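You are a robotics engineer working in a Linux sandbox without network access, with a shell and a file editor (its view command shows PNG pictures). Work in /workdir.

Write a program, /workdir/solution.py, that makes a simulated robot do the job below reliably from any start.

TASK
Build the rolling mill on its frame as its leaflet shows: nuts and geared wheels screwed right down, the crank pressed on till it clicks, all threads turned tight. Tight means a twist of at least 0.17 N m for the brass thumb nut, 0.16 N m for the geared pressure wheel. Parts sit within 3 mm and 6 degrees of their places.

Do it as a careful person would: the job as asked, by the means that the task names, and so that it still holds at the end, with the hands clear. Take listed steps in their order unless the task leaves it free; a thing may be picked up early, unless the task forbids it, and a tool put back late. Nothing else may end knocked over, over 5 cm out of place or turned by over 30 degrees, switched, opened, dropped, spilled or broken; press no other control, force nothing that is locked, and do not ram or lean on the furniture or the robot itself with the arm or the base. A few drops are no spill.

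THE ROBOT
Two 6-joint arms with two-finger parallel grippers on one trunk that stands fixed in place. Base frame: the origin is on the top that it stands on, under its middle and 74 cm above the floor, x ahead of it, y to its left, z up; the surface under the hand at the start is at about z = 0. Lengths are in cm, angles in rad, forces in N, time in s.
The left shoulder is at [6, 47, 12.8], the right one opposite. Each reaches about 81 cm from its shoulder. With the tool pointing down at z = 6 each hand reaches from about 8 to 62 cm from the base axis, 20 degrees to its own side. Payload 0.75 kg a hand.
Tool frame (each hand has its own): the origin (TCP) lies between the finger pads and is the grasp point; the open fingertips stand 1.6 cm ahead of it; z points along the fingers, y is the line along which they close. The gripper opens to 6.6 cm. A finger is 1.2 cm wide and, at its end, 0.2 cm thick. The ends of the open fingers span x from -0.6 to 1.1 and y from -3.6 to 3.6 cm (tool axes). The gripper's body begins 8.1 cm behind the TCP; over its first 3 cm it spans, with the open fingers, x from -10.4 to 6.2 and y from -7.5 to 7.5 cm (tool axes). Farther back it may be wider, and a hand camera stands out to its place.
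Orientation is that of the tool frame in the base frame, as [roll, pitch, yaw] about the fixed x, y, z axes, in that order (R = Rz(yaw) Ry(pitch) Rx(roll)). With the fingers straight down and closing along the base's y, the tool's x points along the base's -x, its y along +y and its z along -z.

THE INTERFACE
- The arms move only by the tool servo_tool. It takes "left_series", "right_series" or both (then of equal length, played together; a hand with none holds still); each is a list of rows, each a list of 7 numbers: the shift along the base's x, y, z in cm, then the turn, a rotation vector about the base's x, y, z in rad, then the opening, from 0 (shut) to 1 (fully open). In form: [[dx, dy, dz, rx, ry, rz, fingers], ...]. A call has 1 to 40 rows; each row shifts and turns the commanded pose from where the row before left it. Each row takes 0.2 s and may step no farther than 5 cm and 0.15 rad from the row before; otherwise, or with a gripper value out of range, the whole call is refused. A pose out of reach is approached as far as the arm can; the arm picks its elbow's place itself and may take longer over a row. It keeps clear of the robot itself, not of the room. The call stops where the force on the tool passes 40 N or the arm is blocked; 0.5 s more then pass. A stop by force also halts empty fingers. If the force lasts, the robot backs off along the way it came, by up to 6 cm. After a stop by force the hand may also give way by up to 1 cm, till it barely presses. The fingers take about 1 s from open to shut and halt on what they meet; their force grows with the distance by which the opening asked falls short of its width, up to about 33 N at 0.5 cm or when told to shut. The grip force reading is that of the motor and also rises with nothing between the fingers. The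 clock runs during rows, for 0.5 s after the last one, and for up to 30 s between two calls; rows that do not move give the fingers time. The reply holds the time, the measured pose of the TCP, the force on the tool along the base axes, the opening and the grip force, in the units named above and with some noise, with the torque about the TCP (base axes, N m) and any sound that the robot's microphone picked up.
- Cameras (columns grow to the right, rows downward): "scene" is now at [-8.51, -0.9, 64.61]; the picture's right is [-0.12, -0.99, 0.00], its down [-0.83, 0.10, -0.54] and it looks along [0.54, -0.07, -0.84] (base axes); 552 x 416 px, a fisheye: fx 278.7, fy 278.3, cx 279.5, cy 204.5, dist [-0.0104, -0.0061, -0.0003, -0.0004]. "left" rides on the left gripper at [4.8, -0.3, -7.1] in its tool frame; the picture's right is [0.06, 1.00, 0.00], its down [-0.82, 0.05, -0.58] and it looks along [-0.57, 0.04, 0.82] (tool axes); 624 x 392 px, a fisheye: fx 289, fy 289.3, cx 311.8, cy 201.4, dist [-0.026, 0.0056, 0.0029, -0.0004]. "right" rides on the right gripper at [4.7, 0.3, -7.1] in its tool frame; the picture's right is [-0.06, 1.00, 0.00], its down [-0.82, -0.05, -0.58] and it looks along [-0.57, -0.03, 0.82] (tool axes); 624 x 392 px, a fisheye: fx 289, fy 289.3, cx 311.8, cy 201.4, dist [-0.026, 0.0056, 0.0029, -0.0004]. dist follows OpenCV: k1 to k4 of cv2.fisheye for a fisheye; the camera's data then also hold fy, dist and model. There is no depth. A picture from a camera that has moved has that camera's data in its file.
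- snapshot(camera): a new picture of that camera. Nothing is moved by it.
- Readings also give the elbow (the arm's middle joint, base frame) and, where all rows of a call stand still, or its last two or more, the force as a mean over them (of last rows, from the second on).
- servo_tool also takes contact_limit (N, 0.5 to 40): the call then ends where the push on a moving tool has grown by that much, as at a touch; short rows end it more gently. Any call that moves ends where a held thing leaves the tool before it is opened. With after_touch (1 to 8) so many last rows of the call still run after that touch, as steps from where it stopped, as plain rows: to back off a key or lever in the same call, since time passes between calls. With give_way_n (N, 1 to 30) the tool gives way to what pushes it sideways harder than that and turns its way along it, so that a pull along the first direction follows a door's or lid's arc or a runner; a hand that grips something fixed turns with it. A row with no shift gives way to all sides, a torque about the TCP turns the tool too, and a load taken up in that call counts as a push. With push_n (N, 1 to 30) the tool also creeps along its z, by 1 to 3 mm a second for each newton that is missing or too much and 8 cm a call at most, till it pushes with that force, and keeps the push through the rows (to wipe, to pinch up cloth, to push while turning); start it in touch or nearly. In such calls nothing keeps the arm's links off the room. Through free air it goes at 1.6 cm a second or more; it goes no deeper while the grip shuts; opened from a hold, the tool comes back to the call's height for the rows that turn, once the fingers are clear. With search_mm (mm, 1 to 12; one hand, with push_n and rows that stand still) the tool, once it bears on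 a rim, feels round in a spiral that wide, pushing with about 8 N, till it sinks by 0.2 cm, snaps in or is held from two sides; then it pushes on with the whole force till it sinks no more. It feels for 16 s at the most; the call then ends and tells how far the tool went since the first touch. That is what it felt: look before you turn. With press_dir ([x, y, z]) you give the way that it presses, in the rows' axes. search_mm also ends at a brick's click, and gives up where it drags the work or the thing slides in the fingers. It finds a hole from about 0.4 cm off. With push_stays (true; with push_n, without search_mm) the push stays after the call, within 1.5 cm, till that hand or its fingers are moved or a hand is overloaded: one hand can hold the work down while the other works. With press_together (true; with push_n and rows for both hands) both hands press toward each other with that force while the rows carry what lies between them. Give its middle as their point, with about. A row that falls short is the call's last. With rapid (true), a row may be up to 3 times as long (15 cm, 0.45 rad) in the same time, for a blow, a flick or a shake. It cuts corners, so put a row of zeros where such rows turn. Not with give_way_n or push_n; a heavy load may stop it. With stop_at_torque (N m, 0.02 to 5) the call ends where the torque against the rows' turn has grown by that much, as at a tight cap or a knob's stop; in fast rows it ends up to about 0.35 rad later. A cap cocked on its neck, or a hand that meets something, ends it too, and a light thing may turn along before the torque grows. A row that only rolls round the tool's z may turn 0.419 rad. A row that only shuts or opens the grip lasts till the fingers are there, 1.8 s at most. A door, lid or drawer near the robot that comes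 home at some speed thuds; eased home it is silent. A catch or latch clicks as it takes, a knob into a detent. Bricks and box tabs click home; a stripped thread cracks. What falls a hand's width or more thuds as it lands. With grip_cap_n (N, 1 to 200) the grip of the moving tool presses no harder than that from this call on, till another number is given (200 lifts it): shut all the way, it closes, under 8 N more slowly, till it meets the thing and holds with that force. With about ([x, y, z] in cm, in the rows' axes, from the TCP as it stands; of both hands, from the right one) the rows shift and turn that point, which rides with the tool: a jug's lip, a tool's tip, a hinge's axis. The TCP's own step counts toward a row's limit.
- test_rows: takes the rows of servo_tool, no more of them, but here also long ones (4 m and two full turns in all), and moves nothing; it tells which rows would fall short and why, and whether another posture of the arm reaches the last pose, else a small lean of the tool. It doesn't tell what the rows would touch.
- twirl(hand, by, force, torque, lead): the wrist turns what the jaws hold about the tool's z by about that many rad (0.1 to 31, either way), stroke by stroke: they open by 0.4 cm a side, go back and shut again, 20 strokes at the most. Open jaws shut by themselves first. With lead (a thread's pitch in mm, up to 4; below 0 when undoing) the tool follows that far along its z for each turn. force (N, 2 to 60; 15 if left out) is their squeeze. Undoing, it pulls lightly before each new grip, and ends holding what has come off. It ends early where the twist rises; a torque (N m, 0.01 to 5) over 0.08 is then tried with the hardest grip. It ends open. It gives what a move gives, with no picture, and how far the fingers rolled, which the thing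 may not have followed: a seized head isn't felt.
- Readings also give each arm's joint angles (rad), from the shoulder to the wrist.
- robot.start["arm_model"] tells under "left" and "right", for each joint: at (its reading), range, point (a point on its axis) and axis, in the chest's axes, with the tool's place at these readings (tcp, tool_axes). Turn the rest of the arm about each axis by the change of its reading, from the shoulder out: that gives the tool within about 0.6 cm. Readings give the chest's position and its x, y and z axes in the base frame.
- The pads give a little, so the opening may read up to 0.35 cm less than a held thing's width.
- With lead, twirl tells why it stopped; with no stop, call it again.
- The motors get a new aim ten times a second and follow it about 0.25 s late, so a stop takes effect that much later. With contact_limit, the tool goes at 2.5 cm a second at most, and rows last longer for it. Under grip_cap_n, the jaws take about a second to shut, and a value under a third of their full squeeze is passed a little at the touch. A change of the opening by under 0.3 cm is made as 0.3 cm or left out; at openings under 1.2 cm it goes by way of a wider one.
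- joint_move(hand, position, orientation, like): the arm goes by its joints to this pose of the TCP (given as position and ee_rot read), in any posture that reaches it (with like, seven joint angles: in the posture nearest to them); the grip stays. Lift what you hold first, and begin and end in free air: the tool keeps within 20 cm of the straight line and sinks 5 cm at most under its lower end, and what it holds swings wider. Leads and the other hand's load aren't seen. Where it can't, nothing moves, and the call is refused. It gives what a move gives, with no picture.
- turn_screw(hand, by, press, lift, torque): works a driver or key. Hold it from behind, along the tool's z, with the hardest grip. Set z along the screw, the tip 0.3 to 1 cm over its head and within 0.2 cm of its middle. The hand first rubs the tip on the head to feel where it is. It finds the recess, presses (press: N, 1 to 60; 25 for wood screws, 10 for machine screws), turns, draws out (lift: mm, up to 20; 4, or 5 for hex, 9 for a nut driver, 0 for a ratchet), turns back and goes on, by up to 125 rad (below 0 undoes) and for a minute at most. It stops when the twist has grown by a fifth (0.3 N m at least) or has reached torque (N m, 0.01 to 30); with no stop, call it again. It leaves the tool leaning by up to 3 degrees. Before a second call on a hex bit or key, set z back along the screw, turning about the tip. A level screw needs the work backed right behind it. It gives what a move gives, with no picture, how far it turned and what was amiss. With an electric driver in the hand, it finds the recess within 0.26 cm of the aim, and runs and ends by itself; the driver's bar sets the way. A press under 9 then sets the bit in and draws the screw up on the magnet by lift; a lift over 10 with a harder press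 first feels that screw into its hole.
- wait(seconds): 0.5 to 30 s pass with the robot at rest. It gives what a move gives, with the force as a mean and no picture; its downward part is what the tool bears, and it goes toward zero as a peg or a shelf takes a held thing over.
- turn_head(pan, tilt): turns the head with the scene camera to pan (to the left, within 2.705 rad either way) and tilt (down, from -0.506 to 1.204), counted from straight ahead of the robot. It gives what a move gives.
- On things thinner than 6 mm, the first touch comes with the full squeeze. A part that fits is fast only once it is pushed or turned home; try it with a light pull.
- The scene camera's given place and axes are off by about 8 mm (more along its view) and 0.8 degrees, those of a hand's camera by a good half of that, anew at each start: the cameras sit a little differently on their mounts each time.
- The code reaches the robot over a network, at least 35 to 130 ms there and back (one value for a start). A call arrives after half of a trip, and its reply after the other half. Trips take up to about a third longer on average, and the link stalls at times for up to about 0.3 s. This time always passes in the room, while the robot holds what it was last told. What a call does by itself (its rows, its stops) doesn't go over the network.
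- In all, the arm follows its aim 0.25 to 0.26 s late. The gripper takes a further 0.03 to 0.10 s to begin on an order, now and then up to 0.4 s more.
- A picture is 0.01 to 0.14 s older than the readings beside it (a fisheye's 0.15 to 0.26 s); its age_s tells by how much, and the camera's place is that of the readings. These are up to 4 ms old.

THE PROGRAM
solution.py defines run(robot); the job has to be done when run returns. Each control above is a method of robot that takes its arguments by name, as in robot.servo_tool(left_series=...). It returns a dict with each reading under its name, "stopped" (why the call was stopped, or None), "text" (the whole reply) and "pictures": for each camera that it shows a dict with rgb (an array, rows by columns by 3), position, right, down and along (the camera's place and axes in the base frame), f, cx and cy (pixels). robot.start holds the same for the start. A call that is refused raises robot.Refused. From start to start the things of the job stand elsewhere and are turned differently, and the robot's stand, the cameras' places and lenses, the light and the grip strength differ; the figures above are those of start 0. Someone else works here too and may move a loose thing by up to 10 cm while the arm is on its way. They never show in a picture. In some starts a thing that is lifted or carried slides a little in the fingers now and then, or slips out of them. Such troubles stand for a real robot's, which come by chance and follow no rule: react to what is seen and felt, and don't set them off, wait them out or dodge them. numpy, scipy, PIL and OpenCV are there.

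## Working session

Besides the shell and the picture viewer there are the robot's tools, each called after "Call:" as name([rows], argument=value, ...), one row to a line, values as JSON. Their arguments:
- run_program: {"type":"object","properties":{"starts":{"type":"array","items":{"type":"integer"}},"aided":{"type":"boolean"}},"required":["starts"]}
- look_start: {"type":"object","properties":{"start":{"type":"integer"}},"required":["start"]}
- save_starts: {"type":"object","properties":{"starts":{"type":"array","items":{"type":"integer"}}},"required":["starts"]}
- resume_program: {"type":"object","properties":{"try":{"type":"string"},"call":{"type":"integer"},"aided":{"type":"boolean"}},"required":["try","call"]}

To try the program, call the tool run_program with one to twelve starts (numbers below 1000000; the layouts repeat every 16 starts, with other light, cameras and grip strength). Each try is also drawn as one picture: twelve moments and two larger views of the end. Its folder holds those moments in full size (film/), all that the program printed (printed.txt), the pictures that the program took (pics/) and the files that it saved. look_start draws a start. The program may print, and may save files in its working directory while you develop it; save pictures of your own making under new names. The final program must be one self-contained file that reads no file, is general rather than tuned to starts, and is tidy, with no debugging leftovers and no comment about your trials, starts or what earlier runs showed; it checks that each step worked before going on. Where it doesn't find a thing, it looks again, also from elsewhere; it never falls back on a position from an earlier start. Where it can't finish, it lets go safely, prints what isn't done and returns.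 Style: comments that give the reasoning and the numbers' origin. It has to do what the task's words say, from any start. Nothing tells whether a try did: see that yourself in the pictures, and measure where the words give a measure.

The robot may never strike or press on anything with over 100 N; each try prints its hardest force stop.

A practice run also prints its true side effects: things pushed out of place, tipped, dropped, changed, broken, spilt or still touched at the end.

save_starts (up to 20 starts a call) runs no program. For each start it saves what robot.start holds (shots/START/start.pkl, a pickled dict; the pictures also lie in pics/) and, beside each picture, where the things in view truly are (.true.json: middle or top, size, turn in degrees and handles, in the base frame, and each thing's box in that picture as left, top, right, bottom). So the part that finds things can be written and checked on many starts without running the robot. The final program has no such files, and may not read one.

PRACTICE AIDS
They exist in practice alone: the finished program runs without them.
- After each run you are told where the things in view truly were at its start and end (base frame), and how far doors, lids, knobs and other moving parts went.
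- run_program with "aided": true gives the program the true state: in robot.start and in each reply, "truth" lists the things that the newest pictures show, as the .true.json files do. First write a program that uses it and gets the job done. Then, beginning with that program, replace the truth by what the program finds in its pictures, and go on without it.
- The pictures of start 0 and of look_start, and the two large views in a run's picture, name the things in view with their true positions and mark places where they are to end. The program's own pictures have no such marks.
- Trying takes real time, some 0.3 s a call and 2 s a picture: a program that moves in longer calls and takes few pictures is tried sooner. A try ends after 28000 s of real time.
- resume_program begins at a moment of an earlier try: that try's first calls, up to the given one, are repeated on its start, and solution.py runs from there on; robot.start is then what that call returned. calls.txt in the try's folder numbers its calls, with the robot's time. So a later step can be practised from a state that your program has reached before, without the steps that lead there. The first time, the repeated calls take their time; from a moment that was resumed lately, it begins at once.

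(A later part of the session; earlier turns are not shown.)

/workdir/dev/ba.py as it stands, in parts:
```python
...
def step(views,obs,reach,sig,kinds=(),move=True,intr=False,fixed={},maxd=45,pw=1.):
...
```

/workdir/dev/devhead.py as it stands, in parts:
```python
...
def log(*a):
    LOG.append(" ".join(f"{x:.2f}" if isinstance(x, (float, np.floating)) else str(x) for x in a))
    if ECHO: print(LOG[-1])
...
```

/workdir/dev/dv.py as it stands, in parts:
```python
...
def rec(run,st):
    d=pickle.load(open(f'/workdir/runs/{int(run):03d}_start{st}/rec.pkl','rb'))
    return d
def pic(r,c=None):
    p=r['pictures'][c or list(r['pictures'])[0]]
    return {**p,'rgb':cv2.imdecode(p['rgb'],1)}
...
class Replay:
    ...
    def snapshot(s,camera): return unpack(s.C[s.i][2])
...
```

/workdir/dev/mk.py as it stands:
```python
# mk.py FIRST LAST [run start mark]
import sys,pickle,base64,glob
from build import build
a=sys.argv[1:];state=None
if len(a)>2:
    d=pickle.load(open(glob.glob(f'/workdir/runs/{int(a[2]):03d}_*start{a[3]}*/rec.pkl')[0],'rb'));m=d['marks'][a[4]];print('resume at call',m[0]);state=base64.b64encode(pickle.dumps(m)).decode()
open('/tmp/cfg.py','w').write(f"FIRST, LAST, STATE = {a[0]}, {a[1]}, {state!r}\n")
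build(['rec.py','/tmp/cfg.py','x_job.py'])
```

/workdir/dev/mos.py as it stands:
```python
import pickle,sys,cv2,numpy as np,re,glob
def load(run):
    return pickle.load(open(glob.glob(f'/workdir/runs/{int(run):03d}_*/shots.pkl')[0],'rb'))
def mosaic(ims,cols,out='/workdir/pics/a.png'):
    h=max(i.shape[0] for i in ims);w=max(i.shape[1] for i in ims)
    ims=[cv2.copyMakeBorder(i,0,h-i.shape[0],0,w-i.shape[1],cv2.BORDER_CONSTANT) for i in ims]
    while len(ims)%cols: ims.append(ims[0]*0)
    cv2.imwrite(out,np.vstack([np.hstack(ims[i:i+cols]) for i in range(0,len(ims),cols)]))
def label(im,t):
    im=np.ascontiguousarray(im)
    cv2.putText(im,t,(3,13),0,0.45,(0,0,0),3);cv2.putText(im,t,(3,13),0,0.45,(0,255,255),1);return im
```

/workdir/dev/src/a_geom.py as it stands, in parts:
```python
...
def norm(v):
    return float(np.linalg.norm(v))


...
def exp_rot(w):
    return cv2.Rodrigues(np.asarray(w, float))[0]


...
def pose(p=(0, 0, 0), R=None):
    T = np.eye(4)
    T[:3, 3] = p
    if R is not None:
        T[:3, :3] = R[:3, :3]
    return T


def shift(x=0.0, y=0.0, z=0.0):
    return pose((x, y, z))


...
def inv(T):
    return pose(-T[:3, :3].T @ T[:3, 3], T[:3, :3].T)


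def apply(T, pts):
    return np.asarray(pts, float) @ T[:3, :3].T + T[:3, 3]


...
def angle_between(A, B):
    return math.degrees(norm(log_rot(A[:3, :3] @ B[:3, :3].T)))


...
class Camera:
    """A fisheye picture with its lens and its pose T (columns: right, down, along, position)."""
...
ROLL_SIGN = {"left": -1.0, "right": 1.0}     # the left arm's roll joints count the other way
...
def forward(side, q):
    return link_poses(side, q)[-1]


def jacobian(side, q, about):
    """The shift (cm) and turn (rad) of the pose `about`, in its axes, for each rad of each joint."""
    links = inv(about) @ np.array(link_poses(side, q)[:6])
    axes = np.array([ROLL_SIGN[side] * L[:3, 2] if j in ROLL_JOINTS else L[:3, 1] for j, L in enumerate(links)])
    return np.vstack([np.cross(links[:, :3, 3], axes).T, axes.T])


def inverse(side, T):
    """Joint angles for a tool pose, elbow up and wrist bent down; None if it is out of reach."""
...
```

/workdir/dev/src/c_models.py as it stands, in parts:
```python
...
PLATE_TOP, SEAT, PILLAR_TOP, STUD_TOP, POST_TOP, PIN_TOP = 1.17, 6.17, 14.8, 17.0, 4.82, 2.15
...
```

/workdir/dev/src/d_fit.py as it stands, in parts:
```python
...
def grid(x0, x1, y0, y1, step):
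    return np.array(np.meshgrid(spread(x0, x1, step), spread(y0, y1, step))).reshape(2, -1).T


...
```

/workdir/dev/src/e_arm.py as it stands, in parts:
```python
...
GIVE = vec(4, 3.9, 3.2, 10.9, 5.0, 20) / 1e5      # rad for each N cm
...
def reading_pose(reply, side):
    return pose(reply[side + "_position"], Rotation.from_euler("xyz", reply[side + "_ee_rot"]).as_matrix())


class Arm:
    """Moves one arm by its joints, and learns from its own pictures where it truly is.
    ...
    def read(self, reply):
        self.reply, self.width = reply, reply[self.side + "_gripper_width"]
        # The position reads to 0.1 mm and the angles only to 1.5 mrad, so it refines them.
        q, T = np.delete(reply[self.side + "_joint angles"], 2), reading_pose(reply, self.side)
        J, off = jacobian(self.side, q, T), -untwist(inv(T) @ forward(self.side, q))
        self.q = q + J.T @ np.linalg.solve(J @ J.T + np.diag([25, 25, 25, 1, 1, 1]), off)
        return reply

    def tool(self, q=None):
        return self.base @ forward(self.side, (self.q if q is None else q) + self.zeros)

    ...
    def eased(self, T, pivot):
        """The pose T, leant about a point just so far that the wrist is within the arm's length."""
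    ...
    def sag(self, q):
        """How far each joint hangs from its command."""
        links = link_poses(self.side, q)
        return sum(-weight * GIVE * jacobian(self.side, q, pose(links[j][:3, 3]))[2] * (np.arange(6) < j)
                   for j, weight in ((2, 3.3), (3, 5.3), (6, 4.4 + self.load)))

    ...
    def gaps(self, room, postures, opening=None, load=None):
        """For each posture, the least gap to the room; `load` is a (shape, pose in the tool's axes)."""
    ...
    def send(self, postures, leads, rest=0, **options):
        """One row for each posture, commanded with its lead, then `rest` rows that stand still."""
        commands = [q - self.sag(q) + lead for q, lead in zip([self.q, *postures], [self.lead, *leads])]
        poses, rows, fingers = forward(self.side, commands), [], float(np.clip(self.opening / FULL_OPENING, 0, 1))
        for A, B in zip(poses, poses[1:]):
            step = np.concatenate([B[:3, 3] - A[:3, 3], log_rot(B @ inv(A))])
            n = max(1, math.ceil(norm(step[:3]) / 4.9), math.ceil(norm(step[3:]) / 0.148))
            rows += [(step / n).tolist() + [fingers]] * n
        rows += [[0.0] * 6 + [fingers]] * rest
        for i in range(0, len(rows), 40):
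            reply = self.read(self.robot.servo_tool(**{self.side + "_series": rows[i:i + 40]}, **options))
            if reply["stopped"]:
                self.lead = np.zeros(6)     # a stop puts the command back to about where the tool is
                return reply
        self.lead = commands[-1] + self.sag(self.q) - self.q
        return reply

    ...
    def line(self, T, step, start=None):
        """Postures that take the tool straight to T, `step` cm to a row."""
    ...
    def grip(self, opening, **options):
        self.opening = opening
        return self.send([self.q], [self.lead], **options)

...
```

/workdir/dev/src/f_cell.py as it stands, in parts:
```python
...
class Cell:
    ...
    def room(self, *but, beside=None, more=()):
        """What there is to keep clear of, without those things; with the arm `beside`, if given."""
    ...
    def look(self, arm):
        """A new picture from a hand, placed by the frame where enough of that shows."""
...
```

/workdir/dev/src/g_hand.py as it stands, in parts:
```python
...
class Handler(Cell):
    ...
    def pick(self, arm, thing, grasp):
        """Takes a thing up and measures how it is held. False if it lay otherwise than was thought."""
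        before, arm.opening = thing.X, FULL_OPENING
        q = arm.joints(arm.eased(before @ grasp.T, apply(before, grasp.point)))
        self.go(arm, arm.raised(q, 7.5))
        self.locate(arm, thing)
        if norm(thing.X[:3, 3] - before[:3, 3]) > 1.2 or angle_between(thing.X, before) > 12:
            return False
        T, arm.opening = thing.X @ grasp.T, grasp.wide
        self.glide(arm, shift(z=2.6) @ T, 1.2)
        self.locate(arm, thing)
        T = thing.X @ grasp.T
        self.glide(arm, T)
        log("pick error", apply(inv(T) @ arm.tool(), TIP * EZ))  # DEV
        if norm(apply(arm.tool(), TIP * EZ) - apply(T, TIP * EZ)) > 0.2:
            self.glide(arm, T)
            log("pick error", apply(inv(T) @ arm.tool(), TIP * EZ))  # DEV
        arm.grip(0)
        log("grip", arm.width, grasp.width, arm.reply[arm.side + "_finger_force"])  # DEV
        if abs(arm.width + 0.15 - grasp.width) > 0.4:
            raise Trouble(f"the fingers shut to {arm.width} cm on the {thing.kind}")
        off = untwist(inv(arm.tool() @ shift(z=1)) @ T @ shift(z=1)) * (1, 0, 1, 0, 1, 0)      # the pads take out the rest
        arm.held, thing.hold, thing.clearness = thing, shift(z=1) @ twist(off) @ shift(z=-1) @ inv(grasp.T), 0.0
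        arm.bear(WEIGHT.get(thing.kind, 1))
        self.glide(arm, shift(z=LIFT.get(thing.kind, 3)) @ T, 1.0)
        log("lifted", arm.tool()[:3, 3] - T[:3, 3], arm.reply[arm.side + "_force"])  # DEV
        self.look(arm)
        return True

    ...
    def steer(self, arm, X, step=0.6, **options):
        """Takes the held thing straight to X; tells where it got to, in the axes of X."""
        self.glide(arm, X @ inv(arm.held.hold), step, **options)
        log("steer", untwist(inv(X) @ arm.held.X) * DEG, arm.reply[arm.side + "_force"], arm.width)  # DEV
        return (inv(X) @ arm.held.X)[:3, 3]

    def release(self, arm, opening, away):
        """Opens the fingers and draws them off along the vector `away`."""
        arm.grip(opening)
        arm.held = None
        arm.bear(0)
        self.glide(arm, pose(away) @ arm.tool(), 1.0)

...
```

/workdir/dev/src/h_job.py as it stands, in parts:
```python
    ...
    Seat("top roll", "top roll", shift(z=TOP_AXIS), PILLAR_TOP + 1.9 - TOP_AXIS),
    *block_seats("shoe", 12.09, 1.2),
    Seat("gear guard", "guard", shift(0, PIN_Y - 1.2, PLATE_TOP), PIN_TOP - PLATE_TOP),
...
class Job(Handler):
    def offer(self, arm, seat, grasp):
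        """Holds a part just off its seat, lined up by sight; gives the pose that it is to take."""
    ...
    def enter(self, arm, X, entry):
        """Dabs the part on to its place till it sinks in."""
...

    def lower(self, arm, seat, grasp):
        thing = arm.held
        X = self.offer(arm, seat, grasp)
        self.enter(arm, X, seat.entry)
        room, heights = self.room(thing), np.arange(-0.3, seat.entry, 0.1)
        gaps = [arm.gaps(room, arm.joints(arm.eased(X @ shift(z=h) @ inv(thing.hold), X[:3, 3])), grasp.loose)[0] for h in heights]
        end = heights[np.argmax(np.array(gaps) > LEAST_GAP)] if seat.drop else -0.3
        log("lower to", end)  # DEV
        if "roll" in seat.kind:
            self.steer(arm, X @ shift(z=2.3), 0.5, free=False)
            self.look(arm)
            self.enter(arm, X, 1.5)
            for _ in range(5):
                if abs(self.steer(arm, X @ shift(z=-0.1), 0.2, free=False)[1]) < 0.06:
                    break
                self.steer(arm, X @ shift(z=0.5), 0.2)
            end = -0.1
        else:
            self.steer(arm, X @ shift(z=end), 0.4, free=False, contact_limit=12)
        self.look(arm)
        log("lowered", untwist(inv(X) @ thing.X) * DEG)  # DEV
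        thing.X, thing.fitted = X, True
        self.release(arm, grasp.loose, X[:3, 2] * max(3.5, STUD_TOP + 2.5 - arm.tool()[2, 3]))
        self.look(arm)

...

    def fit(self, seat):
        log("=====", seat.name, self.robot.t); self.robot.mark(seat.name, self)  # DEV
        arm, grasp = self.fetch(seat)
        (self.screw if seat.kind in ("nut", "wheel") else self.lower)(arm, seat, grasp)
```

```bash
cd /workdir/dev; ./lg 11 2 "== top roll" "^locate\|altern\|^pick\|^lifted\|^held\|^grip" 125
```

```text
===== top roll 0
fetch top roll left lean 0 [-2.76 21.37 2.63] relay False
steer [ .03 .04 -.29 .37 -.01 .31] [5.4, -10.0, -3.5] 3.43
offer [ .01 .01 -.27 .45 .36 .13]
steer [ .03 -.01 .11 -.27 -.05 -.56] [5.8, -9.7, -3.9] 3.43
entered after 1
lower to -.30
steer [ .04 .15 -.24 .31 . -.16] [3.6, -7.9, -4.0] 3.43
steer [ .01 .04 -.32 .04 .14 -.29] [4.2, -7.0, -4.9] 3.43
entered after 1
steer [-.05 .06 .09 -.11 -.06 -.29] [4.5, -6.6, .0] 3.43
steer [-.06 .08 -.19 -.02 -.05 -.31] [-2.6, 4.5, -8.1] 3.43
steer [-.08 .06 .4 -.09 .05 -.06] [-.5, 1.1, -4.1] 3.43
steer [ . -.02 .41 -.19 -.15 -.07] [-4.4, 7.6, -7.6] 3.43
steer [ .04 -.14 .36 -.46 -.17 -.09] [.2, -.6, -3.2] 3.43
steer [ .12 -.17 .5 -.44 -.31 .23] [-2.7, 4.9, -8.2] 3.43
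steer [ .15 -.2 .47 -.72 -.27 -.09] [.3, -1.9, -4.2] 3.43
steer [ .16 -.22 .07 -.71 -.32 -.1 ] [-1.5, 4.9, -8.3] 3.43
steer [-.02 -.11 .33 -.24 -.23 .06] [2.7, -4.1, -4.5] 3.43
steer [-.01 -.14 .48 -.31 -.16 .07] [-2.4, 3.1, -7.7] 3.43
lowered [-.01 -.15 .96 .9 -.48 -.11]
===== gear side shoe 273.20
fetch gear side shoe left lean 0 [18.72 38.01 -.03] relay False
steer [-.13 -.11 -.17 .13 -. -.02] [4.2, -7.2, 1.1] 2.24
offer [-.16 -.08 -.18 .21 .2 .12]
steer [.05 .05 .2 .04 .1 .22] [.4, .0, 1.1] 2.24
entered after 1
lower to 1.30
steer [.06 .03 .19 .1 .1 .23] [.7, -1.0, .9] 2.24
lowered [ .07 .02 1.5 -.37 .25 .2 ]
===== crank side shoe 297.40
fetch crank side shoe left lean -12 [-24.08 19.01 -.07] relay False
steer [-.08 . -.02 -.06 .29 .13] [3.5, -9.6, 2.2] 2.28
offer [-.06 .02 .02 -.16 .23 .22]
steer [ .03 .04 -.24 -.01 .06 -.08] [3.4, -9.1, 1.1] 2.28
entered after 1
lower to 1.00
steer [-.06 -.02 .52 .74 .28 -.06] [4.5, -8.7, 4.3] 2.28
lowered [ . -.03 1.54 .84 -.71 -.1 ]
===== gear guard 324.80
fetch gear guard left lean 0 [10.97 15.42 -.08] relay False
steer [ .02 .03 -.04 .08 .14 -.18] [-1.9, 5.4, -2.4] 5.17
offer [ .01 -.01 -.08 -.02 .17 -.27]
steer [-.04 -.02 -.03 -.1 .11 -.24] [1.4, .3, .5] 5.17
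entered after 1
lower to -.30
steer [-.03 -.01 .27 -.1 .12 -.05] [-.3, -.4, 5.9] 5.17
lowered [-.04 -.03 .01 -.09 .07 .02]
===== feed guide 349.30
fetch feed guide right lean -12 [-24.63 -10.87 .02] relay False
steer [-.09 -.13 -.21 -.43 .29 .33] [3.4, 10.3, .0] 4.76
offer [-.1 -.13 -.18 -.53 .34 .31]
steer [-.03 .04 .02 -.12 .24 .13] [1.8, 8.4, .7] 4.76
entered after 1
lower to -.30
steer [ .06 .06 .39 .25 -.3 -.16] [.8, -.4, 5.6] 4.76
lowered [ .01 .05 .11 .27 -.22 -.2 ]
===== bridge 380.70
fetch bridge right lean 0 [ -3.21 -22. -.09] relay [ -4.85 -20.87 . ]
steer [ .06 .02 .07 .1 -.27 .09] [-.3, .6, -1.9] 3.57
steer [-.07 .02 .16 .24 . .11] [-.9, .7, 1.4] 3.57
fetch bridge right lean -12 [ -4.85 -20.87 . ] relay False
steer [-.01 .11 -.42 -.5 .26 .36] [5.9, 11.3, -.6] 3.57
offer [-.01 .11 -.42 -.48 .48 .43]
steer [ .04 -.02 -.01 -.22 -.04 .01] [6.6, 11.9, -1.5] 3.57
entered after 1
lower to -.30
steer [ .04 -.01 1.44 1.2 -.86 .16] [3.2, 6.0, 4.1] 3.57
lowered [ .04 -.01 1.14 1.19 -1.16 .07]
===== gear side nut 423.10
fetch gear side nut left lean 0 [-17.91 -1.93 -.01] relay False
steer [-.01 . .11 .06 .19 .27] [4.5, -5.2, 1.8] 2.01
offer [-.01 .03 .17 -.04 . .22]
steer [-.05 .03 .34 -.31 .49 .22] [1.1, -3.1, 5.4] 2.04
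steer [-.04 .03 .66 -.46 .4 .04] [1.3, -2.4, 9.6] 2.04
#154 twirl t=510.7 None | fingers rolled: 3.7 / strokes: 4
twirled [-2.88 3.96 18.56] [ 1.07 .36 1.23 -.03 1.54 -3.06] 6.60 [.5, .0, .6] [.01, .01, -.01]
[('brass thumb nut', [29.3, 7.1, 17.4], -142.0, 0)]
#156 twirl t=546.5 the grip shut on nothing | fingers rolled: 2.793 / strokes: 2 / stopped: the grip shut on nothing
twirled [-2.92 4. 17.87] [ 1.06 .35 1.25 -.01 1.52 .43] 2.58 [1.6, -1.2, -2.7] [-.18, .07, .06]
[('brass thumb nut', [29.3, 7.1, 17.4], 62.0, 0)]
#158 twirl t=548.8 the jaws are shut, and hold nothing | fingers rolled: .0 / strokes: 0 / stopped: the jaws are shut, and hold nothing
twirled [-2.9 4.01 17.91] [ 1.06 .35 1.25 -.01 1.51 .43] 2.58 [1.4, -1.2, -2.5] [-.2, .1, .06]
[('brass thumb nut', [29.3, 7.1, 17.4], 62.0, 0)]
===== crank side nut 551.40
fetch crank side nut right lean 0 [-15.58 -13.13 .02] relay False
steer [-.09 -.19 -.31 .1 -.04 .07] [-4.2, -6.4, -3.6] 2.18
offer [-.09 -.21 -.3 -.04 -.07 .06]
steer [-.05 -.12 .71 .4 -.4 .1 ] [4.4, 5.3, 9.0] 2.18
steer [ .06 -.06 .84 1.06 -.87 .02] [2.2, 4.3, 11.9] 2.18
#178 twirl t=604.9 the arm has no room for the strokes | fingers rolled: 2.67 / strokes: 5 / stopped: the arm has no room for the strokes
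twirled [ 3.27 -4.69 19.56] [1. .79 .44 . 1.89 3.06] 2.24 [-1.3, -1.5, -.5] [-.07, -.02, -.05]
[('brass thumb nut', [29.3, 7.1, 17.4], 63.0, 0), ('brass thumb nut', [35.3, -1.5, 18.0], -68.0, 6)]
#180 twirl t=627.5 the arm has no room for the strokes | fingers rolled: .052 / strokes: 3 / stopped: the arm has no room for the strokes
twirled [ 3.32 -4.71 19.47] [1. .78 .45 . 1.89 3.06] 2.18 [4.7, 7.3, 6.4] [-.04, -.01, .07]
[('brass thumb nut', [29.3, 7.1, 17.4], 63.0, 0), ('brass thumb nut', [35.5, -1.4, 17.9], -61.0, 9)]
#182 twirl t=656.9 the grip shut on nothing | heard: thud / fingers rolled: .035 / strokes: 2 / stopped: the grip shut on nothing
twirled [ 3.2 -4.95 19.11] [ 1. .76 .5 -. 1.87 2.88] .00 [-2.0, -3.5, -2.4] [.04, .0, .0]
[('brass thumb nut', [29.3, 7.1, 17.4], 63.0, 0)]
===== gear side wheel 659.70
fetch gear side wheel right lean 0 [ 15.54 -32.78 -.06] relay [-19.85 -2.58 . ]
steer [ .31 .12 .26 .36 -.38 .04] [.3, -.2, .4] 5.17
steer [ .15 -. .31 .35 -.38 -.08] [.9, -.1, 7.9] 5.17
fetch gear side wheel left lean 0 [-19.85 -2.58 . ] relay False
steer [-.09 -.11 -.12 .09 -.06 .06] [5.0, -8.0, 2.2] 5.17
offer [-.09 -.1 -.1 . -.04 .09]
steer [-.08 -.07 .9 -1.38 .67 -.02] [3.2, -6.9, 6.7] 5.17
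steer [-.12 -.07 1.15 -1.64 .85 .07] [1.6, -1.9, 14.7] 5.17
#216 twirl t=760.1 the grip shut on nothing | fingers rolled: 2.618 / strokes: 2 / stopped: the grip shut on nothing
twirled [ .59 3.67 21.47] [ 1. .45 .97 -.02 1.7 -2.77] .00 [1.3, -1.9, 1.9] [.0, .03, .02]
[]
#218 twirl t=762.4 the jaws are shut, and hold nothing | fingers rolled: .0 / strokes: 0 / stopped: the jaws are shut, and hold nothing
twirled [ .59 3.68 21.47] [ 1. .45 .97 -.02 1.7 -2.77] .00 [.7, -2.4, .3] [.02, .05, -.05]
[]
#220 twirl t=764.8 the jaws are shut, and hold nothing | fingers rolled: .0 / strokes: 0 / stopped: the jaws are shut, and hold nothing
twirled [ .59 3.68 21.47] [ 1. .45 .97 -.02 1.7 -2.77] .00 [1.4, -1.7, .6] [.0, .02, -.03]
[]
```

```bash
cd /workdir/dev && cat > t26.py <<'E'
from dv import *
d=rec(11,2);C=d['calls'];S=d['state'];M={a['side']:a['told_mount'] for a in S['arms']}
out=[]
for i,(n,kw,r) in enumerate(C):
    if n=='snapshot' and C[i-1][0]=='servo_tool':
        s=kw['camera'];T=Camera(pic(r)).T@inv(M[s]);A=reading_pose(C[i-1][2],s);rows=C[i-1][1][s+'_series']
        out.append((norm(rows[-1][:6])<1e-9,norm(T[:3,3]-A[:3,3]),angle_between(T,A)))
out=np.array(out)
for k in (0,1): print(k,out[out[:,0]==k,1],np.median(out[out[:,0]==k,2]))
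print(list(C[2][2].keys()),list(C[2][2]['pictures'].values())[0].keys() if C[2][0]=='snapshot' else C[2][0])
E
python t26.py
```

```text
0 [0.16 0.11 0.06 0.   0.14 0.05 0.04 0.14 0.04 0.04 0.08 0.05 0.05 0.05 0.12 0.01 0.05 0.04 0.05 0.04 0.1  0.08] 0.08787660534864189
1 [0.1  0.09 0.1  0.1  0.09 0.1  0.05 0.05 0.04 0.04 0.02 0.12 0.13 0.05 0.05 0.03 0.03 0.05 0.1  0.13 0.11 0.04 0.03 0.03 0.   0.04 0.04 0.04 0.04 0.06 0.05 0.03 0.07
 0.1  0.14 0.03 0.01 0.04 0.02 0.05 0.04 0.02 0.04 0.09 0.08 0.11 0.12] 0.09282345090941291
['stopped', 'text', 'time_s', 'left_position', 'left_ee_rot', 'left_force', 'left_wrist_torque', 'left_gripper_width', 'left_finger_force', 'left_joint angles', 'left_elbow', 'right_position', 'right_ee_rot', 'right_force', 'right_wrist_torque', 'right_gripper_width', 'right_finger_force', 'right_joint angles', 'right_elbow', "left joints allow a turn about the tool's z of", 'chest position', 'chest axes', 'head pan, tilt', 'truth', 'pictures'] servo_tool
```

```bash
cd /workdir/dev && cat > t26.py <<'E'
from dv import *
d=rec(11,2);C=d['calls'];S=d['state'];M={a['side']:a['told_mount'] for a in S['arms']}
k=0
for i,(n,kw,r) in enumerate(C):
    if n=='snapshot' and C[i-1][0]=='servo_tool':
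        s=kw['camera'];T=Camera(pic(r)).T@inv(M[s]);A=reading_pose(C[i-1][2],s);rows=np.array(C[i-1][1][s+'_series'])
        j=i-2
        while s+'_position' not in C[j][2]: j-=1
        q0,q1,q2=(inverse(s,x) for x in (reading_pose(C[j][2],s),A,T))
        k+=1
        if k<26: print(i,s[0],len(rows),int(norm(rows[-1][:6])<1e-9),np.round((q1-q0)*1000).astype(int),np.round((q2-q1)*1000,1),(T-A)[:3,3])
print(pic(r).keys(), pic(r)['position'])
E
python t26.py
```

```text
3 l 10 0 [ 432  451  319  -82 -665 -287] [ 4.8 -3.1  4.8 -2.  -2.3  4. ] [-0.16 -0.01 -0.03]
5 l 5 1 [   3   77   87   -3 -170    1] [ 1.4 -2.8  4.4 -0.4 -2.5  2.1] [-0.09  0.04 -0.02]
9 l 6 1 [  4 -88 -65  -3 156  -2] [ 1.1 -2.7  4.6  0.9 -3.6  1.6] [-0.09  0.02 -0.03]
11 l 15 0 [  260   585 -1293     2   700   249] [ 2.2 -2.8  5.4 -0.6 -3.4  3.8] [-0.1  -0.02 -0.01]
13 l 5 1 [ -2 -18 113   1 -89   0] [ 1.9 -4.4  8.1 -1.  -5.3  1.6] [-0.09  0.01 -0.02]
16 l 5 1 [  0  -2  75  -5 -66   6] [ 1.6 -1.8  2.7  0.6 -1.8  2.7] [-0.09 -0.03  0.01]
28 l 3 1 [ -1   0 -26   2  26  -1] [ 2.3 -2.6  5.3 -1.8 -4.2  2.7] [-0.09 -0.01 -0.02]
31 l 7 1 [   0   10 -220   -2  191    0] [ 2.1 -4.3  7.5 -1.4 -4.   2. ] [-0.1   0.01 -0.01]
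33 l 18 0 [-905 -203  670    4 -431  129] [ 0.6 -1.1  2.8  1.1 -2.8  1.2] [-0.03 -0.05 -0.03]
35 l 5 1 [  -5   59   72    1 -136  -15] [ 0.4 -1.8  3.5 -0.  -3.   1.7] [-0.04 -0.01 -0.02]
39 l 5 1 [  0 -42 -44   0  88   7] [ 0.4 -2.3  4.2  0.8 -4.3  1.4] [-0.04 -0.03 -0.01]
41 l 18 0 [ 861    7 -510    2  508 1388] [ 1.   0.2 -0.3 -2.5  0.2  1.9] [ 0. -0. -0.]
43 l 5 1 [   6  -28  129  -29 -131   11] [ 0.4  1.2 -0.9 -0.7 -0.3  0.9] [ 0.01 -0.03 -0.03]
46 l 4 1 [ -1   0  32   1 -34   1] [ 1.3  0.7  0.2 -2.1 -0.1  1.8] [-0.02 -0.01 -0.03]
49 l 5 1 [   0   -1 -124    0  126   -1] [-0.1 -0.1  0.4 -0.8 -0.9  0.5] [ 0.02  0.   -0.01]
51 l 26 0 [  346  -690  1216   263  -545 -2434] [ 3.3 -4.1  4.4 -0.3 -1.7  4.4] [-0.1   0.1  -0.02]
53 l 5 1 [   1  100   96   33 -191  -69] [ 1.9 -4.   4.  -3.5 -1.   3.6] [-0.02  0.12 -0.01]
57 l 5 1 [ 12 -95 -43 -38 125  60] [ 2.5 -4.3  4.8  1.  -2.3  1.8] [-0.09  0.09 -0.01]
59 l 27 0 [ -201   884 -1767  -451   837  2559] [ 0.4  3.  -5.3 -0.4  2.1  0.7] [ 0.01 -0.05 -0.  ]
61 l 5 1 [-10  -5  82  13 -63  21] [ 0.7  3.7 -6.5 -1.3  3.3  0.9] [ 0.01 -0.05  0.  ]
64 l 4 1 [ -3 -20  53   3 -46   5] [ 1.4  3.3 -6.3 -2.1  4.8  2.7] [-0.02 -0.04  0.02]
67 l 5 1 [   0   22 -154    1  125  -29] [ 0.4  1.  -0.7 -1.5  0.4  1.2] [ 0.01 -0.01 -0.03]
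69 l 12 0 [-513 -256  406  183  -55 -102] [-0.1  1.7 -1.9 -0.2  0.8  2.4] [ 0.03 -0.01 -0.02]
71 l 5 1 [   9    2  145   -5 -150   14] [ 0.6  0.5 -0.2 -1.4 -0.7  1.4] [ 0.02 -0.01 -0.02]
75 l 5 1 [  0  -8 -84  -2  98   1] [-0.2  2.1 -3.2 -0.8  1.7 -0.5] [ 0.05 -0.01 -0.  ]Traceback (most recent call last):
  File "/workdir/dev/t26.py", line 12, in <module>
    print(pic(r).keys(), pic(r)['position'])
          ~~~^^^
  File "/workdir/dev/dv.py", line 20, in pic
    p=r['pictures'][c or list(r['pictures'])[0]]
                         ~~~~~~~~~~~~~~~~~~~^^^
IndexError: list index out of range
```

```bash
cd /workdir/dev && cat > t27.py <<'E'
from dv import *
def tau(r,s):
    T=reading_pose(r,s);a=Arm.__new__(Arm);a.side=s;a.read(r)
    return a.q,jacobian(s,a.q,pose(T[:3,3])).T@np.r_[r[s+'_force'],100*np.array(r[s+'_wrist_torque'])]
D=[];F=[]
for run,st in ((10,2),(11,2),(10,0)):
    C=rec(run,st)['calls'];last=C[0][2]
    for i,(n,kw,r) in enumerate(C):
        if n=='snapshot': continue
        if n=='servo_tool' and not r['stopped']:
            s='left' if 'left_series' in kw else 'right';rows=np.array(kw[s+'_series'])
            a=Arm.__new__(Arm);a.side=s;a.load=0
            q0,t0=tau(last,s);q1,t1=tau(r,s)
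            T=forward(s,q0-a.sag(q0)-GIVE*t0)
            for x in rows: T=pose(T[:3,3]+x[:3],exp_rot(x[3:6])@T[:3,:3])
            c=inverse(s,T)
            if c is not None: D.append((np.abs(q1-q0).max(),c+a.sag(q1)-q1+GIVE*t0,t1-t0,q1-q0,t1,a.sag(q1),r[s+'_gripper_width'],norm(rows[-1][:6])<1e-9,s=='left'))
        last=r
m,dl,dt,dq,t1,sg,w,rest,left=map(np.array,zip(*D))
for nm,sel in (('small',m<0.25),('large',m>0.25)):
    g=-(dl[sel]*dt[sel]).sum(0)/(dt[sel]**2).sum(0);print(nm,sel.sum(),g*1e5,'rms before',dl[sel].std(0)*1e3,'after',(dl[sel]+g*dt[sel]).std(0)*1e3)
import matplotlib;matplotlib.use('agg');import matplotlib.pyplot as P
f,ax=P.subplots(2,6,figsize=(20,7))
for j in range(6):
    sel=m<0.25;ax[0,j].scatter(dt[sel,j],dl[sel,j]*1e3,s=8)
    col=np.where(np.abs(w-3.43)<.03,'r',np.where(m>.25,'g',np.where(left,'b','k')))
    ax[1,j].scatter(np.arcsinh(dq[:,j]*300),-t1[:,j]*GIVE[j]*1e3,c=col,s=8);ax[1,j].grid()
P.tight_layout();P.savefig('/workdir/pics/a.png',dpi=80)
E
python t27.py
```

```text
small 191 [ 3.66  2.48  4.62  0.81 -1.21 52.94] rms before [ 4.94 15.06 12.89  3.11  5.72  6.34] after [ 4.69 14.32  8.76  3.11  5.49  5.4 ]
large 84 [  4.12  -2.84   1.81  11.28   5.12 118.27] rms before [10.97 14.25 23.99 12.21 20.   12.45] after [10.83 13.81 23.74 12.03 18.12 10.08]Traceback (most recent call last):
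  File "/workdir/dev/t27.py", line 22, in <module>
    import matplotlib;matplotlib.use('agg');import matplotlib.pyplot as P
    ^^^^^^^^^^^^^^^^^
ModuleNotFoundError: No module named 'matplotlib'
```

```bash
cd /workdir/dev && sed -i '/^import matplotlib/,$d' t27.py && cat >> t27.py <<'E'
np.set_printoptions(precision=0)
for k in list(range(14,24))+list(range(118,140)): print(k,(dq[k]*1e3)[[0,1,2,4]],'dlead',(dl[k]*1e3)[[0,1,2,4]],'dtau',(-dt[k]*GIVE*1e3)[[0,1,2,4]],'tau',(-t1[k]*GIVE*1e3)[[0,1,2,4]],w[k],'sag',(sg[k]*1e3)[[1,2,4]])
E
python t27.py | sed -E 's/ +/ /g;s/\. / /g;s/\.\]/]/g'
```

```text
small 191 [ 3.66 2.48 4.62 0.81 -1.21 52.94] rms before [ 4.94 15.06 12.89 3.11 5.72 6.34] after [ 4.69 14.32 8.76 3.11 5.49 5.4 ]
large 84 [ 4.12 -2.84 1.81 11.28 5.12 118.27] rms before [10.97 14.25 23.99 12.21 20 12.45] after [10.83 13.81 23.74 12.03 18.12 10.08]
14 [-725 265 -395 276] dlead [-21 17 -22 23] dtau [-0 -0 -0 -1] tau [ 1 -3 -6 -5] 6.6 sag [17 9 -0]
15 [ 165 21 64 -260] dlead [ 12 1 20 -11] dtau [-0 6 9 6] tau [1 4 3 1] 6.6 sag [18 10 1]
16 [-215 230 164 -246] dlead [-10 -2 5 1] dtau [-0 -0 -1 -1] tau [0 3 2 0] 6.6 sag [20 9 0]
17 [ -3 52 83 -132] dlead [ 1 -2 7 -6] dtau [-2 -0 -0 -0] tau [-1 3 2 0] 4.11 sag [20 9 0]
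18 [ -0 34 41 -80] dlead [ 4 3 -5 6] dtau [ 0 1 -0 -0] tau [-1 4 2 -0] 4.11 sag [20 8 0]
19 [ 0 3 1 -1] dlead [-0 -2 -1 1] dtau [-0 4 1 -0] tau [-2 7 3 -0] 2.31 sag [20 8 0]
20 [ -0 -32 -46 88] dlead [ 0 -29 -14 1] dtau [ 1 -16 -7 1] tau [-1 -8 -4 0] 2.31 sag [20 9 0]
21 [ 656 -69 -399 469] dlead [ 3 13 19 -22] dtau [ 2 4 -4 -8] tau [ 1 -4 -7 -8] 2.28 sag [20 9 0]
22 [ 1 -7 95 -102] dlead [ 1 -27 22 -3] dtau [ 0 4 13 14] tau [1 0 6 7] 2.28 sag [20 9 0]
23 [ 1 -0 32 -27] dlead [ 0 12 -3 2] dtau [-1 -1 -2 -2] tau [ 0 -1 3 5] 2.28 sag [20 9 0]
118 [ -779 -1025 798 221] dlead [ 21 5 -22 33] dtau [-1 4 10 11] tau [-1 1 3 2] 3.03 sag [7 9 1]
119 [ 431 452 318 -664] dlead [ 8 11 6 -6] dtau [ 1 3 2 -1] tau [1 2 2 0] 6.6 sag [13 9 0]
120 [ 3 77 87 -169] dlead [-8 -1 1 1] dtau [-1 -1 -1 -0] tau [-0 2 1 -0] 5.3 sag [13 8 0]
121 [ -3 54 31 -84] dlead [-2 -3 5 -1] dtau [-1 2 2 1] tau [-1 3 3 1] 5.3 sag [13 7 0]
122 [-4 3 0 2] dlead [ 4 -3 -0 -2] dtau [-0 2 -1 -2] tau [-1 5 2 -1] 3.43 sag [13 7 0]
123 [ 3 -88 -65 156] dlead [ 7 -26 -22 1] dtau [ 1 -17 -9 1] tau [ -0 -11 -7 1] 3.43 sag [13 8 0]
124 [ 261 586 -1296 702] dlead [ 2 6 22 -6] dtau [ -1 -5 -6 -11] tau [ -1 -16 -14 -10] 3.43 sag [22 9 0]
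125 [ -3 -19 115 -91] dlead [-11 -35 17 -2] dtau [ 0 7 16 21] tau [-1 -9 3 11] 3.43 sag [22 9 0]
126 [ -0 -16 49 -48] dlead [ 6 3 -2 3] dtau [ 1 -1 -0 -0] tau [ 0 -10 3 11] 3.43 sag [22 9 0]
127 [ -0 -0 73 -63] dlead [ 0 14 -10 1] dtau [-2 1 -1 -3] tau [-2 -9 2 8] 3.43 sag [22 9 0]
128 [ 2 -0 45 -49] dlead [ 5 -1 -1 5] dtau [ 2 -1 -1 -0] tau [ -0 -10 1 8] 3.43 sag [22 9 0]
129 [ 1 -4 31 -31] dlead [-1 7 2 -5] dtau [ 1 9 4 -1] tau [ 1 -1 5 7] 3.43 sag [22 9 0]
130 [ 0 -0 -10 12] dlead [ -5 14 -27 10] dtau [ -1 -14 -16 -11] tau [ -0 -15 -11 -5] 3.43 sag [22 9 0]
131 [-0 0 0 -0] dlead [ 0 5 25 -12] dtau [0 7 6 3] tau [ 0 -8 -5 -1] 3.43 sag [22 9 0]
132 [ 0 0 -21 17] dlead [ -0 -0 -19 6] dtau [ 0 -6 -8 -7] tau [ 0 -14 -13 -8] 3.43 sag [22 9 0]
133 [ -0 3 17 -24] dlead [ 0 1 23 -6] dtau [-0 8 10 9] tau [-0 -6 -3 1] 3.43 sag [22 9 0]
134 [ -0 0 -25 24] dlead [ 0 -15 -16 -1] dtau [ 0 -9 -9 -6] tau [ 0 -16 -11 -5] 3.43 sag [22 9 0]
135 [ -1 -0 22 -25] dlead [ 1 1 17 -4] dtau [-1 7 8 7] tau [-1 -9 -3 1] 3.43 sag [22 9 0]
136 [ 0 0 -7 6] dlead [ 5 -1 -32 16] dtau [ 3 -8 -8 -6] tau [ 2 -16 -11 -5] 3.43 sag [22 9 0]
137 [ 3 -0 12 -4] dlead [-2 1 26 -7] dtau [-2 7 10 10] tau [ 0 -9 -1 5] 3.43 sag [22 9 0]
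138 [ -1 -1 -24 24] dlead [-10 -0 -15 -2] dtau [-1 -6 -9 -8] tau [ -1 -15 -10 -3] 3.43 sag [22 9 0]
139 [ 0 -0 -5 0] dlead [-0 1 5 -0] dtau [-1 10 7 3] tau [-2 -5 -2 -0] 4.15 sag [22 9 0]
```

```bash
cd /workdir/dev && python - <<'E'
p='src/h_job.py';s=open(p).read()
a=s.index('    def lower(self');b=s.index('    def fit(self')
s=s[:a]+'''    def lowest(self, arm, X, seat, grasp):
        """How far short of X the held part is where the fingers would meet something."""
        heights = np.arange(0, seat.entry, 0.1)
        postures = [arm.line(arm.eased(X @ shift(z=h) @ inv(arm.held.hold), X[:3, 3]), 99)[0] for h in heights]
        return heights[np.argmax(arm.gaps(self.room(arm.held), postures, grasp.loose) > 0.05)]

    def slide_block(self, arm, seat, grasp):
        """Slides a block down between its pillars, keeping it outward so that it passes the barrel."""
        X = self.offer(arm, seat, grasp)
        self.enter(arm, X, seat.entry)
        end = min(self.lowest(arm, X, seat, grasp), seat.drop)
        for outward in (0.15, 0.3, 0.45):
            aim = shift(0, math.copysign(outward, X[1, 3])) @ X
            self.steer(arm, aim @ shift(z=min(2.2, seat.entry - 0.6)), 0.5, free=False, contact_limit=14)
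            if self.steer(arm, aim @ shift(z=end), 0.25, free=False, contact_limit=14)[2] + end < max(1.3, end + 0.2):
                break
        return X

    def lay_roll(self, arm, seat, grasp):
        """Lays a roll in its grooves, midway between them, or the next blocks would not pass it."""
        X = self.offer(arm, seat, grasp)
        self.enter(arm, X, seat.entry)
        for _ in range(4):
            self.steer(arm, X @ shift(z=2.2), 0.5, free=False)
            self.look(arm)
            self.enter(arm, X, 1.5)
            self.steer(arm, X @ shift(z=0.5), 0.2)
            if abs(self.steer(arm, X @ shift(z=-0.05), 0.2, free=False)[1]) < 0.09:
                break
        return X

    def set_on(self, arm, seat, grasp):
        X = self.offer(arm, seat, grasp)
        self.enter(arm, X, seat.entry)
        self.steer(arm, X @ shift(z=-0.3), 0.4, free=False, contact_limit=14)
        return X

    def roll_hand(self, arm, to, sink=0.0, pace=0.4, **options):
        """Rolls the hand's last joint to an angle (counted clockwise), sinking by some cm meanwhile."""
        end = arm.line(arm.eased(shift(z=-sink) @ arm.tool(), arm.tool()[:3, 3]), 9)[0]
        end[5] = ROLL_SIGN[arm.side] * to
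        count = math.ceil(abs(end[5] - arm.q[5]) / pace + 1e-6)
        return arm.send(np.linspace(arm.q, end, count + 1)[1:], np.zeros((count, 6)), rapid=pace > 0.15, **options)

    def screw(self, arm, seat, grasp):
        thing = arm.held
        def tr(tag):
            r = self.robot.snapshot(camera=arm.side)
            log(tag, self.robot.t, arm.tool()[:3, 3] - X[:3, 3], arm.q[5], arm.width, arm.reply[arm.side + "_force"], arm.reply[arm.side + "_wrist_torque"][2], [(t["centre"], t["yaw"], t["tilt"]) for t in r.get("truth", []) if seat.kind in t["name"] and norm(apply(self.base, t["centre"])[:2] - X[:2, 3]) < 3])
        X = self.offer(arm, seat, grasp)
        self.steer(arm, X @ shift(z=seat.entry - 0.45), 0.25, free=False)
        tr("on")
        self.steer(arm, X @ shift(z=seat.entry - 0.75), 0.15, free=False)
        tr("on")
        arm.held = None
        for k in range(4):
            r = self.roll_hand(arm, 2.9, 0.3, stop_at_torque=0.25); tr("turned")
            arm.grip(grasp.loose + 0.2)
            self.roll_hand(arm, -2.9); tr("back")
            arm.grip(0, grip_cap_n=14)
        arm.grip(grasp.loose, grip_cap_n=200)
        arm.held = thing
        return X

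'''+s[b:]
s=s.replace('''        (self.screw if seat.kind in ("nut", "wheel") else self.lower)(arm, seat, grasp)
''','''        thing, way = arm.held, self.slide_block if seat.kind in ("saddle", "spacer", "shoe") else self.lay_roll if "roll" in seat.kind else self.screw if seat.kind in ("nut", "wheel") else self.set_on
        X = way(arm, seat, grasp)
        thing.X, thing.fitted = X, True
        self.release(arm, grasp.loose, X[:3, 2] * max(3.5, STUD_TOP + 2.5 - arm.tool()[2, 3]))
        self.look(arm)
''').replace('''("shoe", 12.09, 1.2)''','''("shoe", 12.09, 1.2)''').replace("end = min(self.lowest(arm, X, seat, grasp), seat.drop)","end = min(self.lowest(arm, X, seat, grasp), seat.drop - 0.25)")
open(p,'w').write(s)
p='src/e_arm.py';s=open(p).read()
s=s.replace('''math.ceil(norm(step[3:]) / 0.148))''','''math.ceil(norm(step[3:]) / (0.44 if options.get("rapid") else 0.148)))''')
open(p,'w').write(s)
p='src/g_hand.py';s=open(p).read()
s=s.replace("if abs(arm.width + 0.15 - grasp.width) > 0.4:","if not -0.6 < arm.width - grasp.width < 0.25:")
open(p,'w').write(s)
E
python mk.py 0 13
```

```text
1797 lines
```

Call:
run_program(starts=[0,3,4], aided=true)

```text
start 0: the program ran to its end; ended at 532 s after 337 calls; force stops 1, the hardest at 60 N; side effects: none; picture: runs/012_start0/film.png
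truly, at the start (base frame, cm): bronze bearing saddle middle [6.3, 12.7, 1.2], turned -110.0 degrees; bronze bearing saddle middle [56.0, 28.7, 1.2], turned -128.0 degrees; long drive roll middle [20.3, 29.7, 2.8], turned -8.0 degrees; white bearing spacer middle [40.0, 34.7, 1.8], turned 79.0 degrees; white bearing spacer middle [42.7, 26.2, 1.8], turned 136.0 degrees; short top roll middle [27.0, 29.8, 2.8], turned -8.0 degrees; black bearing shoe middle [34.4, -15.0, 1.2], turned 113.0 degrees; black bearing shoe middle [35.0, 17.3, 1.2], turned -120.0 degrees; mill bridge middle [45.2, 6.8, 2.4], turned 79.0 degrees; pinion tee handle middle [47.4, -13.8, 6.5], turned 88.0 degrees; gear guard middle [14.4, 6.4, 6.7], turned 83.0 degrees; feed guide middle [11.7, -4.5, 4.8], turned -103.0 degrees; brass thumb nut middle [27.3, -13.1, 0.7], turned -122.0 degrees; geared pressure wheel middle [42.8, -4.5, 3.0], turned -173.0 degrees; brass thumb nut middle [18.5, -6.8, 0.7], turned 69.0 degrees; geared pressure wheel middle [55.1, -23.8, 3.0], turned 93.0 degrees
truly, at the end (base frame, cm): bronze bearing saddle middle [32.0, 7.1, 7.4], turned 90.0 degrees; bronze bearing saddle middle [32.0, -1.1, 7.4], turned -90.0 degrees; long drive roll middle [32.0, 2.8, 8.5], turned 0.0 degrees; white bearing spacer middle [32.0, 7.2, 10.3], turned 90.0 degrees; white bearing spacer middle [32.0, -1.1, 10.3], turned 90.0 degrees; short top roll middle [32.0, 3.6, 12.1], turned 0.0 degrees; black bearing shoe middle [32.0, -1.2, 13.3], turned 90.0 degrees; black bearing shoe middle [32.0, 7.1, 13.3], turned -90.0 degrees; mill bridge middle [32.0, 3.0, 17.4], turned 89.0 degrees; pinion tee handle middle [47.4, -13.8, 6.5], turned 88.0 degrees; gear guard middle [32.1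, 10.7, 7.9], turned -90.0 degrees; feed guide middle [27.4, 3.0, 6.0], turned -90.0 degrees; brass thumb nut middle [34.7, -1.1, 17.3], turned 114.0 degrees; geared pressure wheel middle [42.8, -4.5, 3.0], turned -173.0 degrees; brass thumb nut middle [29.3, 7.1, 17.3], turned -54.0 degrees; geared pressure wheel middle [55.1, -23.8, 3.0], turned 93.0 degrees
sim 531.9 real 705 cpu 43 calls 338 pics 115 at 10:47:42

start 3: the program ran to its end; ended at 309 s after 179 calls; force stops 1, the hardest at 40 N; side effects: mill idler is still touched; picture: runs/012_start3/film.png
truly, at the start (base frame, cm): bronze bearing saddle middle [43.2, 2.0, 1.2], turned -74.0 degrees; bronze bearing saddle middle [26.3, 13.8, 1.2], turned -95.0 degrees; long drive roll middle [10.8, 7.1, 2.8], turned 27.0 degrees; white bearing spacer middle [26.9, 23.7, 1.8], turned -7.0 degrees; white bearing spacer middle [40.1, -4.2, 1.8], turned -155.0 degrees; short top roll middle [16.2, 10.9, 2.8], turned 27.0 degrees; black bearing shoe middle [9.2, 22.7, 1.2], turned -120.0 degrees; black bearing shoe middle [36.4, 14.9, 1.2], turned 117.0 degrees; mill bridge middle [29.6, -24.9, 2.4], turned -87.0 degrees; pinion tee handle middle [45.5, -27.7, 6.5], turned 95.0 degrees; gear guard middle [10.5, -7.9, 6.7], turned 173.0 degrees; feed guide middle [11.2, -29.5, 4.8], turned 140.0 degrees; brass thumb nut middle [19.2, -15.3, 0.7], turned 116.0 degrees; geared pressure wheel middle [44.3, -12.4, 3.0], turned 118.0 degrees; brass thumb nut middle [23.2, -33.3, 0.7], turned 76.0 degrees; geared pressure wheel middle [46.1, -34.7, 3.5], turned 95.0 degrees
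truly, at the end (base frame, cm): bronze bearing saddle middle [32.0, -11.1, 7.4], turned -90.0 degrees; long drive roll middle [32.0, -7.2, 8.5], turned 0.0 degrees; white bearing spacer middle [32.0, -2.9, 10.3], turned -90.0 degrees; white bearing spacer middle [32.0, -11.1, 10.3], turned -90.0 degrees; short top roll middle [18.4, 8.0, 4.7], turned 43.0 degrees; black bearing shoe middle [9.2, 22.7, 1.2], turned -120.0 degrees; black bearing shoe middle [36.4, 14.9, 1.2], turned 117.0 degrees; mill bridge middle [29.6, -24.9, 2.4], turned -87.0 degrees; pinion tee handle middle [45.5, -27.7, 6.5], turned 95.0 degrees; gear guard middle [10.5, -7.9, 6.7], turned 173.0 degrees; feed guide middle [11.2, -29.5, 4.8], turned 140.0 degrees; brass thumb nut middle [19.2, -15.3, 0.7], turned 116.0 degrees; geared pressure wheel middle [44.3, -12.4, 3.0], turned 118.0 degrees; geared pressure wheel middle [46.1, -34.7, 3.5], turned 95.0 degrees; mill crank middle [33.2, -36.4, 2.9], turned -107.0 degrees; roll cradle middle [13.6, 8.8, 1.5], turned -63.0 degrees
FAILED Trouble('the right arm was stopped: stopped in row 4 (right hand): the force on the tool passed its limit at 40 N (the readings are from after the stop); the commanded pose is now the measured one')
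sim 309.2 real 388 cpu 38 calls 180 pics 57 at 10:42:25

start 4: the program ran to its end; ended at 143 s after 72 calls; force stops 0; side effects: mill saddle0 is still touched; picture: runs/012_start4/film.png
truly, at the start (base frame, cm): bronze bearing saddle middle [43.7, 10.8, 1.2], turned 76.0 degrees; bronze bearing saddle middle [46.9, 20.0, 1.2], turned 143.0 degrees; long drive roll middle [32.0, 36.8, 2.8], turned -17.0 degrees; white bearing spacer middle [44.0, 49.7, 1.8], turned 116.0 degrees; white bearing spacer middle [21.7, 36.6, 1.8], turned -27.0 degrees; short top roll middle [38.6, 35.7, 2.8], turned -17.0 degrees; black bearing shoe middle [19.3, 14.6, 1.2], turned -41.0 degrees; black bearing shoe middle [32.6, -0.8, 1.2], turned -122.0 degrees; mill bridge middle [24.6, -14.6, 2.4], turned 154.0 degrees; pinion tee handle middle [46.5, -7.5, 6.5], turned 90.0 degrees; gear guard middle [58.9, -20.3, 6.7], turned -12.0 degrees; feed guide middle [7.4, -15.0, 4.8], turned -176.0 degrees; brass thumb nut middle [17.7, 8.4, 0.7], turned 48.0 degrees; geared pressure wheel middle [44.9, 3.6, 3.0], turned 14.0 degrees; brass thumb nut middle [13.5, 3.5, 0.7], turned -41.0 degrees; geared pressure wheel middle [54.1, -11.2, 3.0], turned -93.0 degrees
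truly, at the end (base frame, cm): bronze bearing saddle middle [43.4, 10.9, 4.1], turned 75.0 degrees; bronze bearing saddle middle [32.0, 17.1, 7.4], turned 89.0 degrees; long drive roll middle [32.0, 36.8, 2.8], turned -17.0 degrees; white bearing spacer middle [44.0, 49.7, 1.8], turned 116.0 degrees; white bearing spacer middle [21.7, 36.6, 1.8], turned -27.0 degrees; short top roll middle [38.6, 35.7, 2.8], turned -17.0 degrees; black bearing shoe middle [19.3, 14.6, 1.2], turned -41.0 degrees; black bearing shoe middle [32.6, -0.8, 1.2], turned -122.0 degrees; mill bridge middle [24.6, -14.6, 2.4], turned 154.0 degrees; pinion tee handle middle [46.5, -7.5, 6.5], turned 90.0 degrees; gear guard middle [58.9, -20.3, 6.7], turned -12.0 degrees; feed guide middle [7.4, -15.0, 4.8], turned -176.0 degrees; brass thumb nut middle [17.7, 8.4, 0.7], turned 48.0 degrees; geared pressure wheel middle [44.9, 3.6, 3.0], turned 14.0 degrees; brass thumb nut middle [13.5, 3.5, 0.7], turned -41.0 degrees; geared pressure wheel middle [54.1, -11.2, 3.0], turned -93.0 degrees
FAILED Trouble('the left arm has no clear way')
sim 143.3 real 189 cpu 33 calls 73 pics 29 at 10:39:06
```

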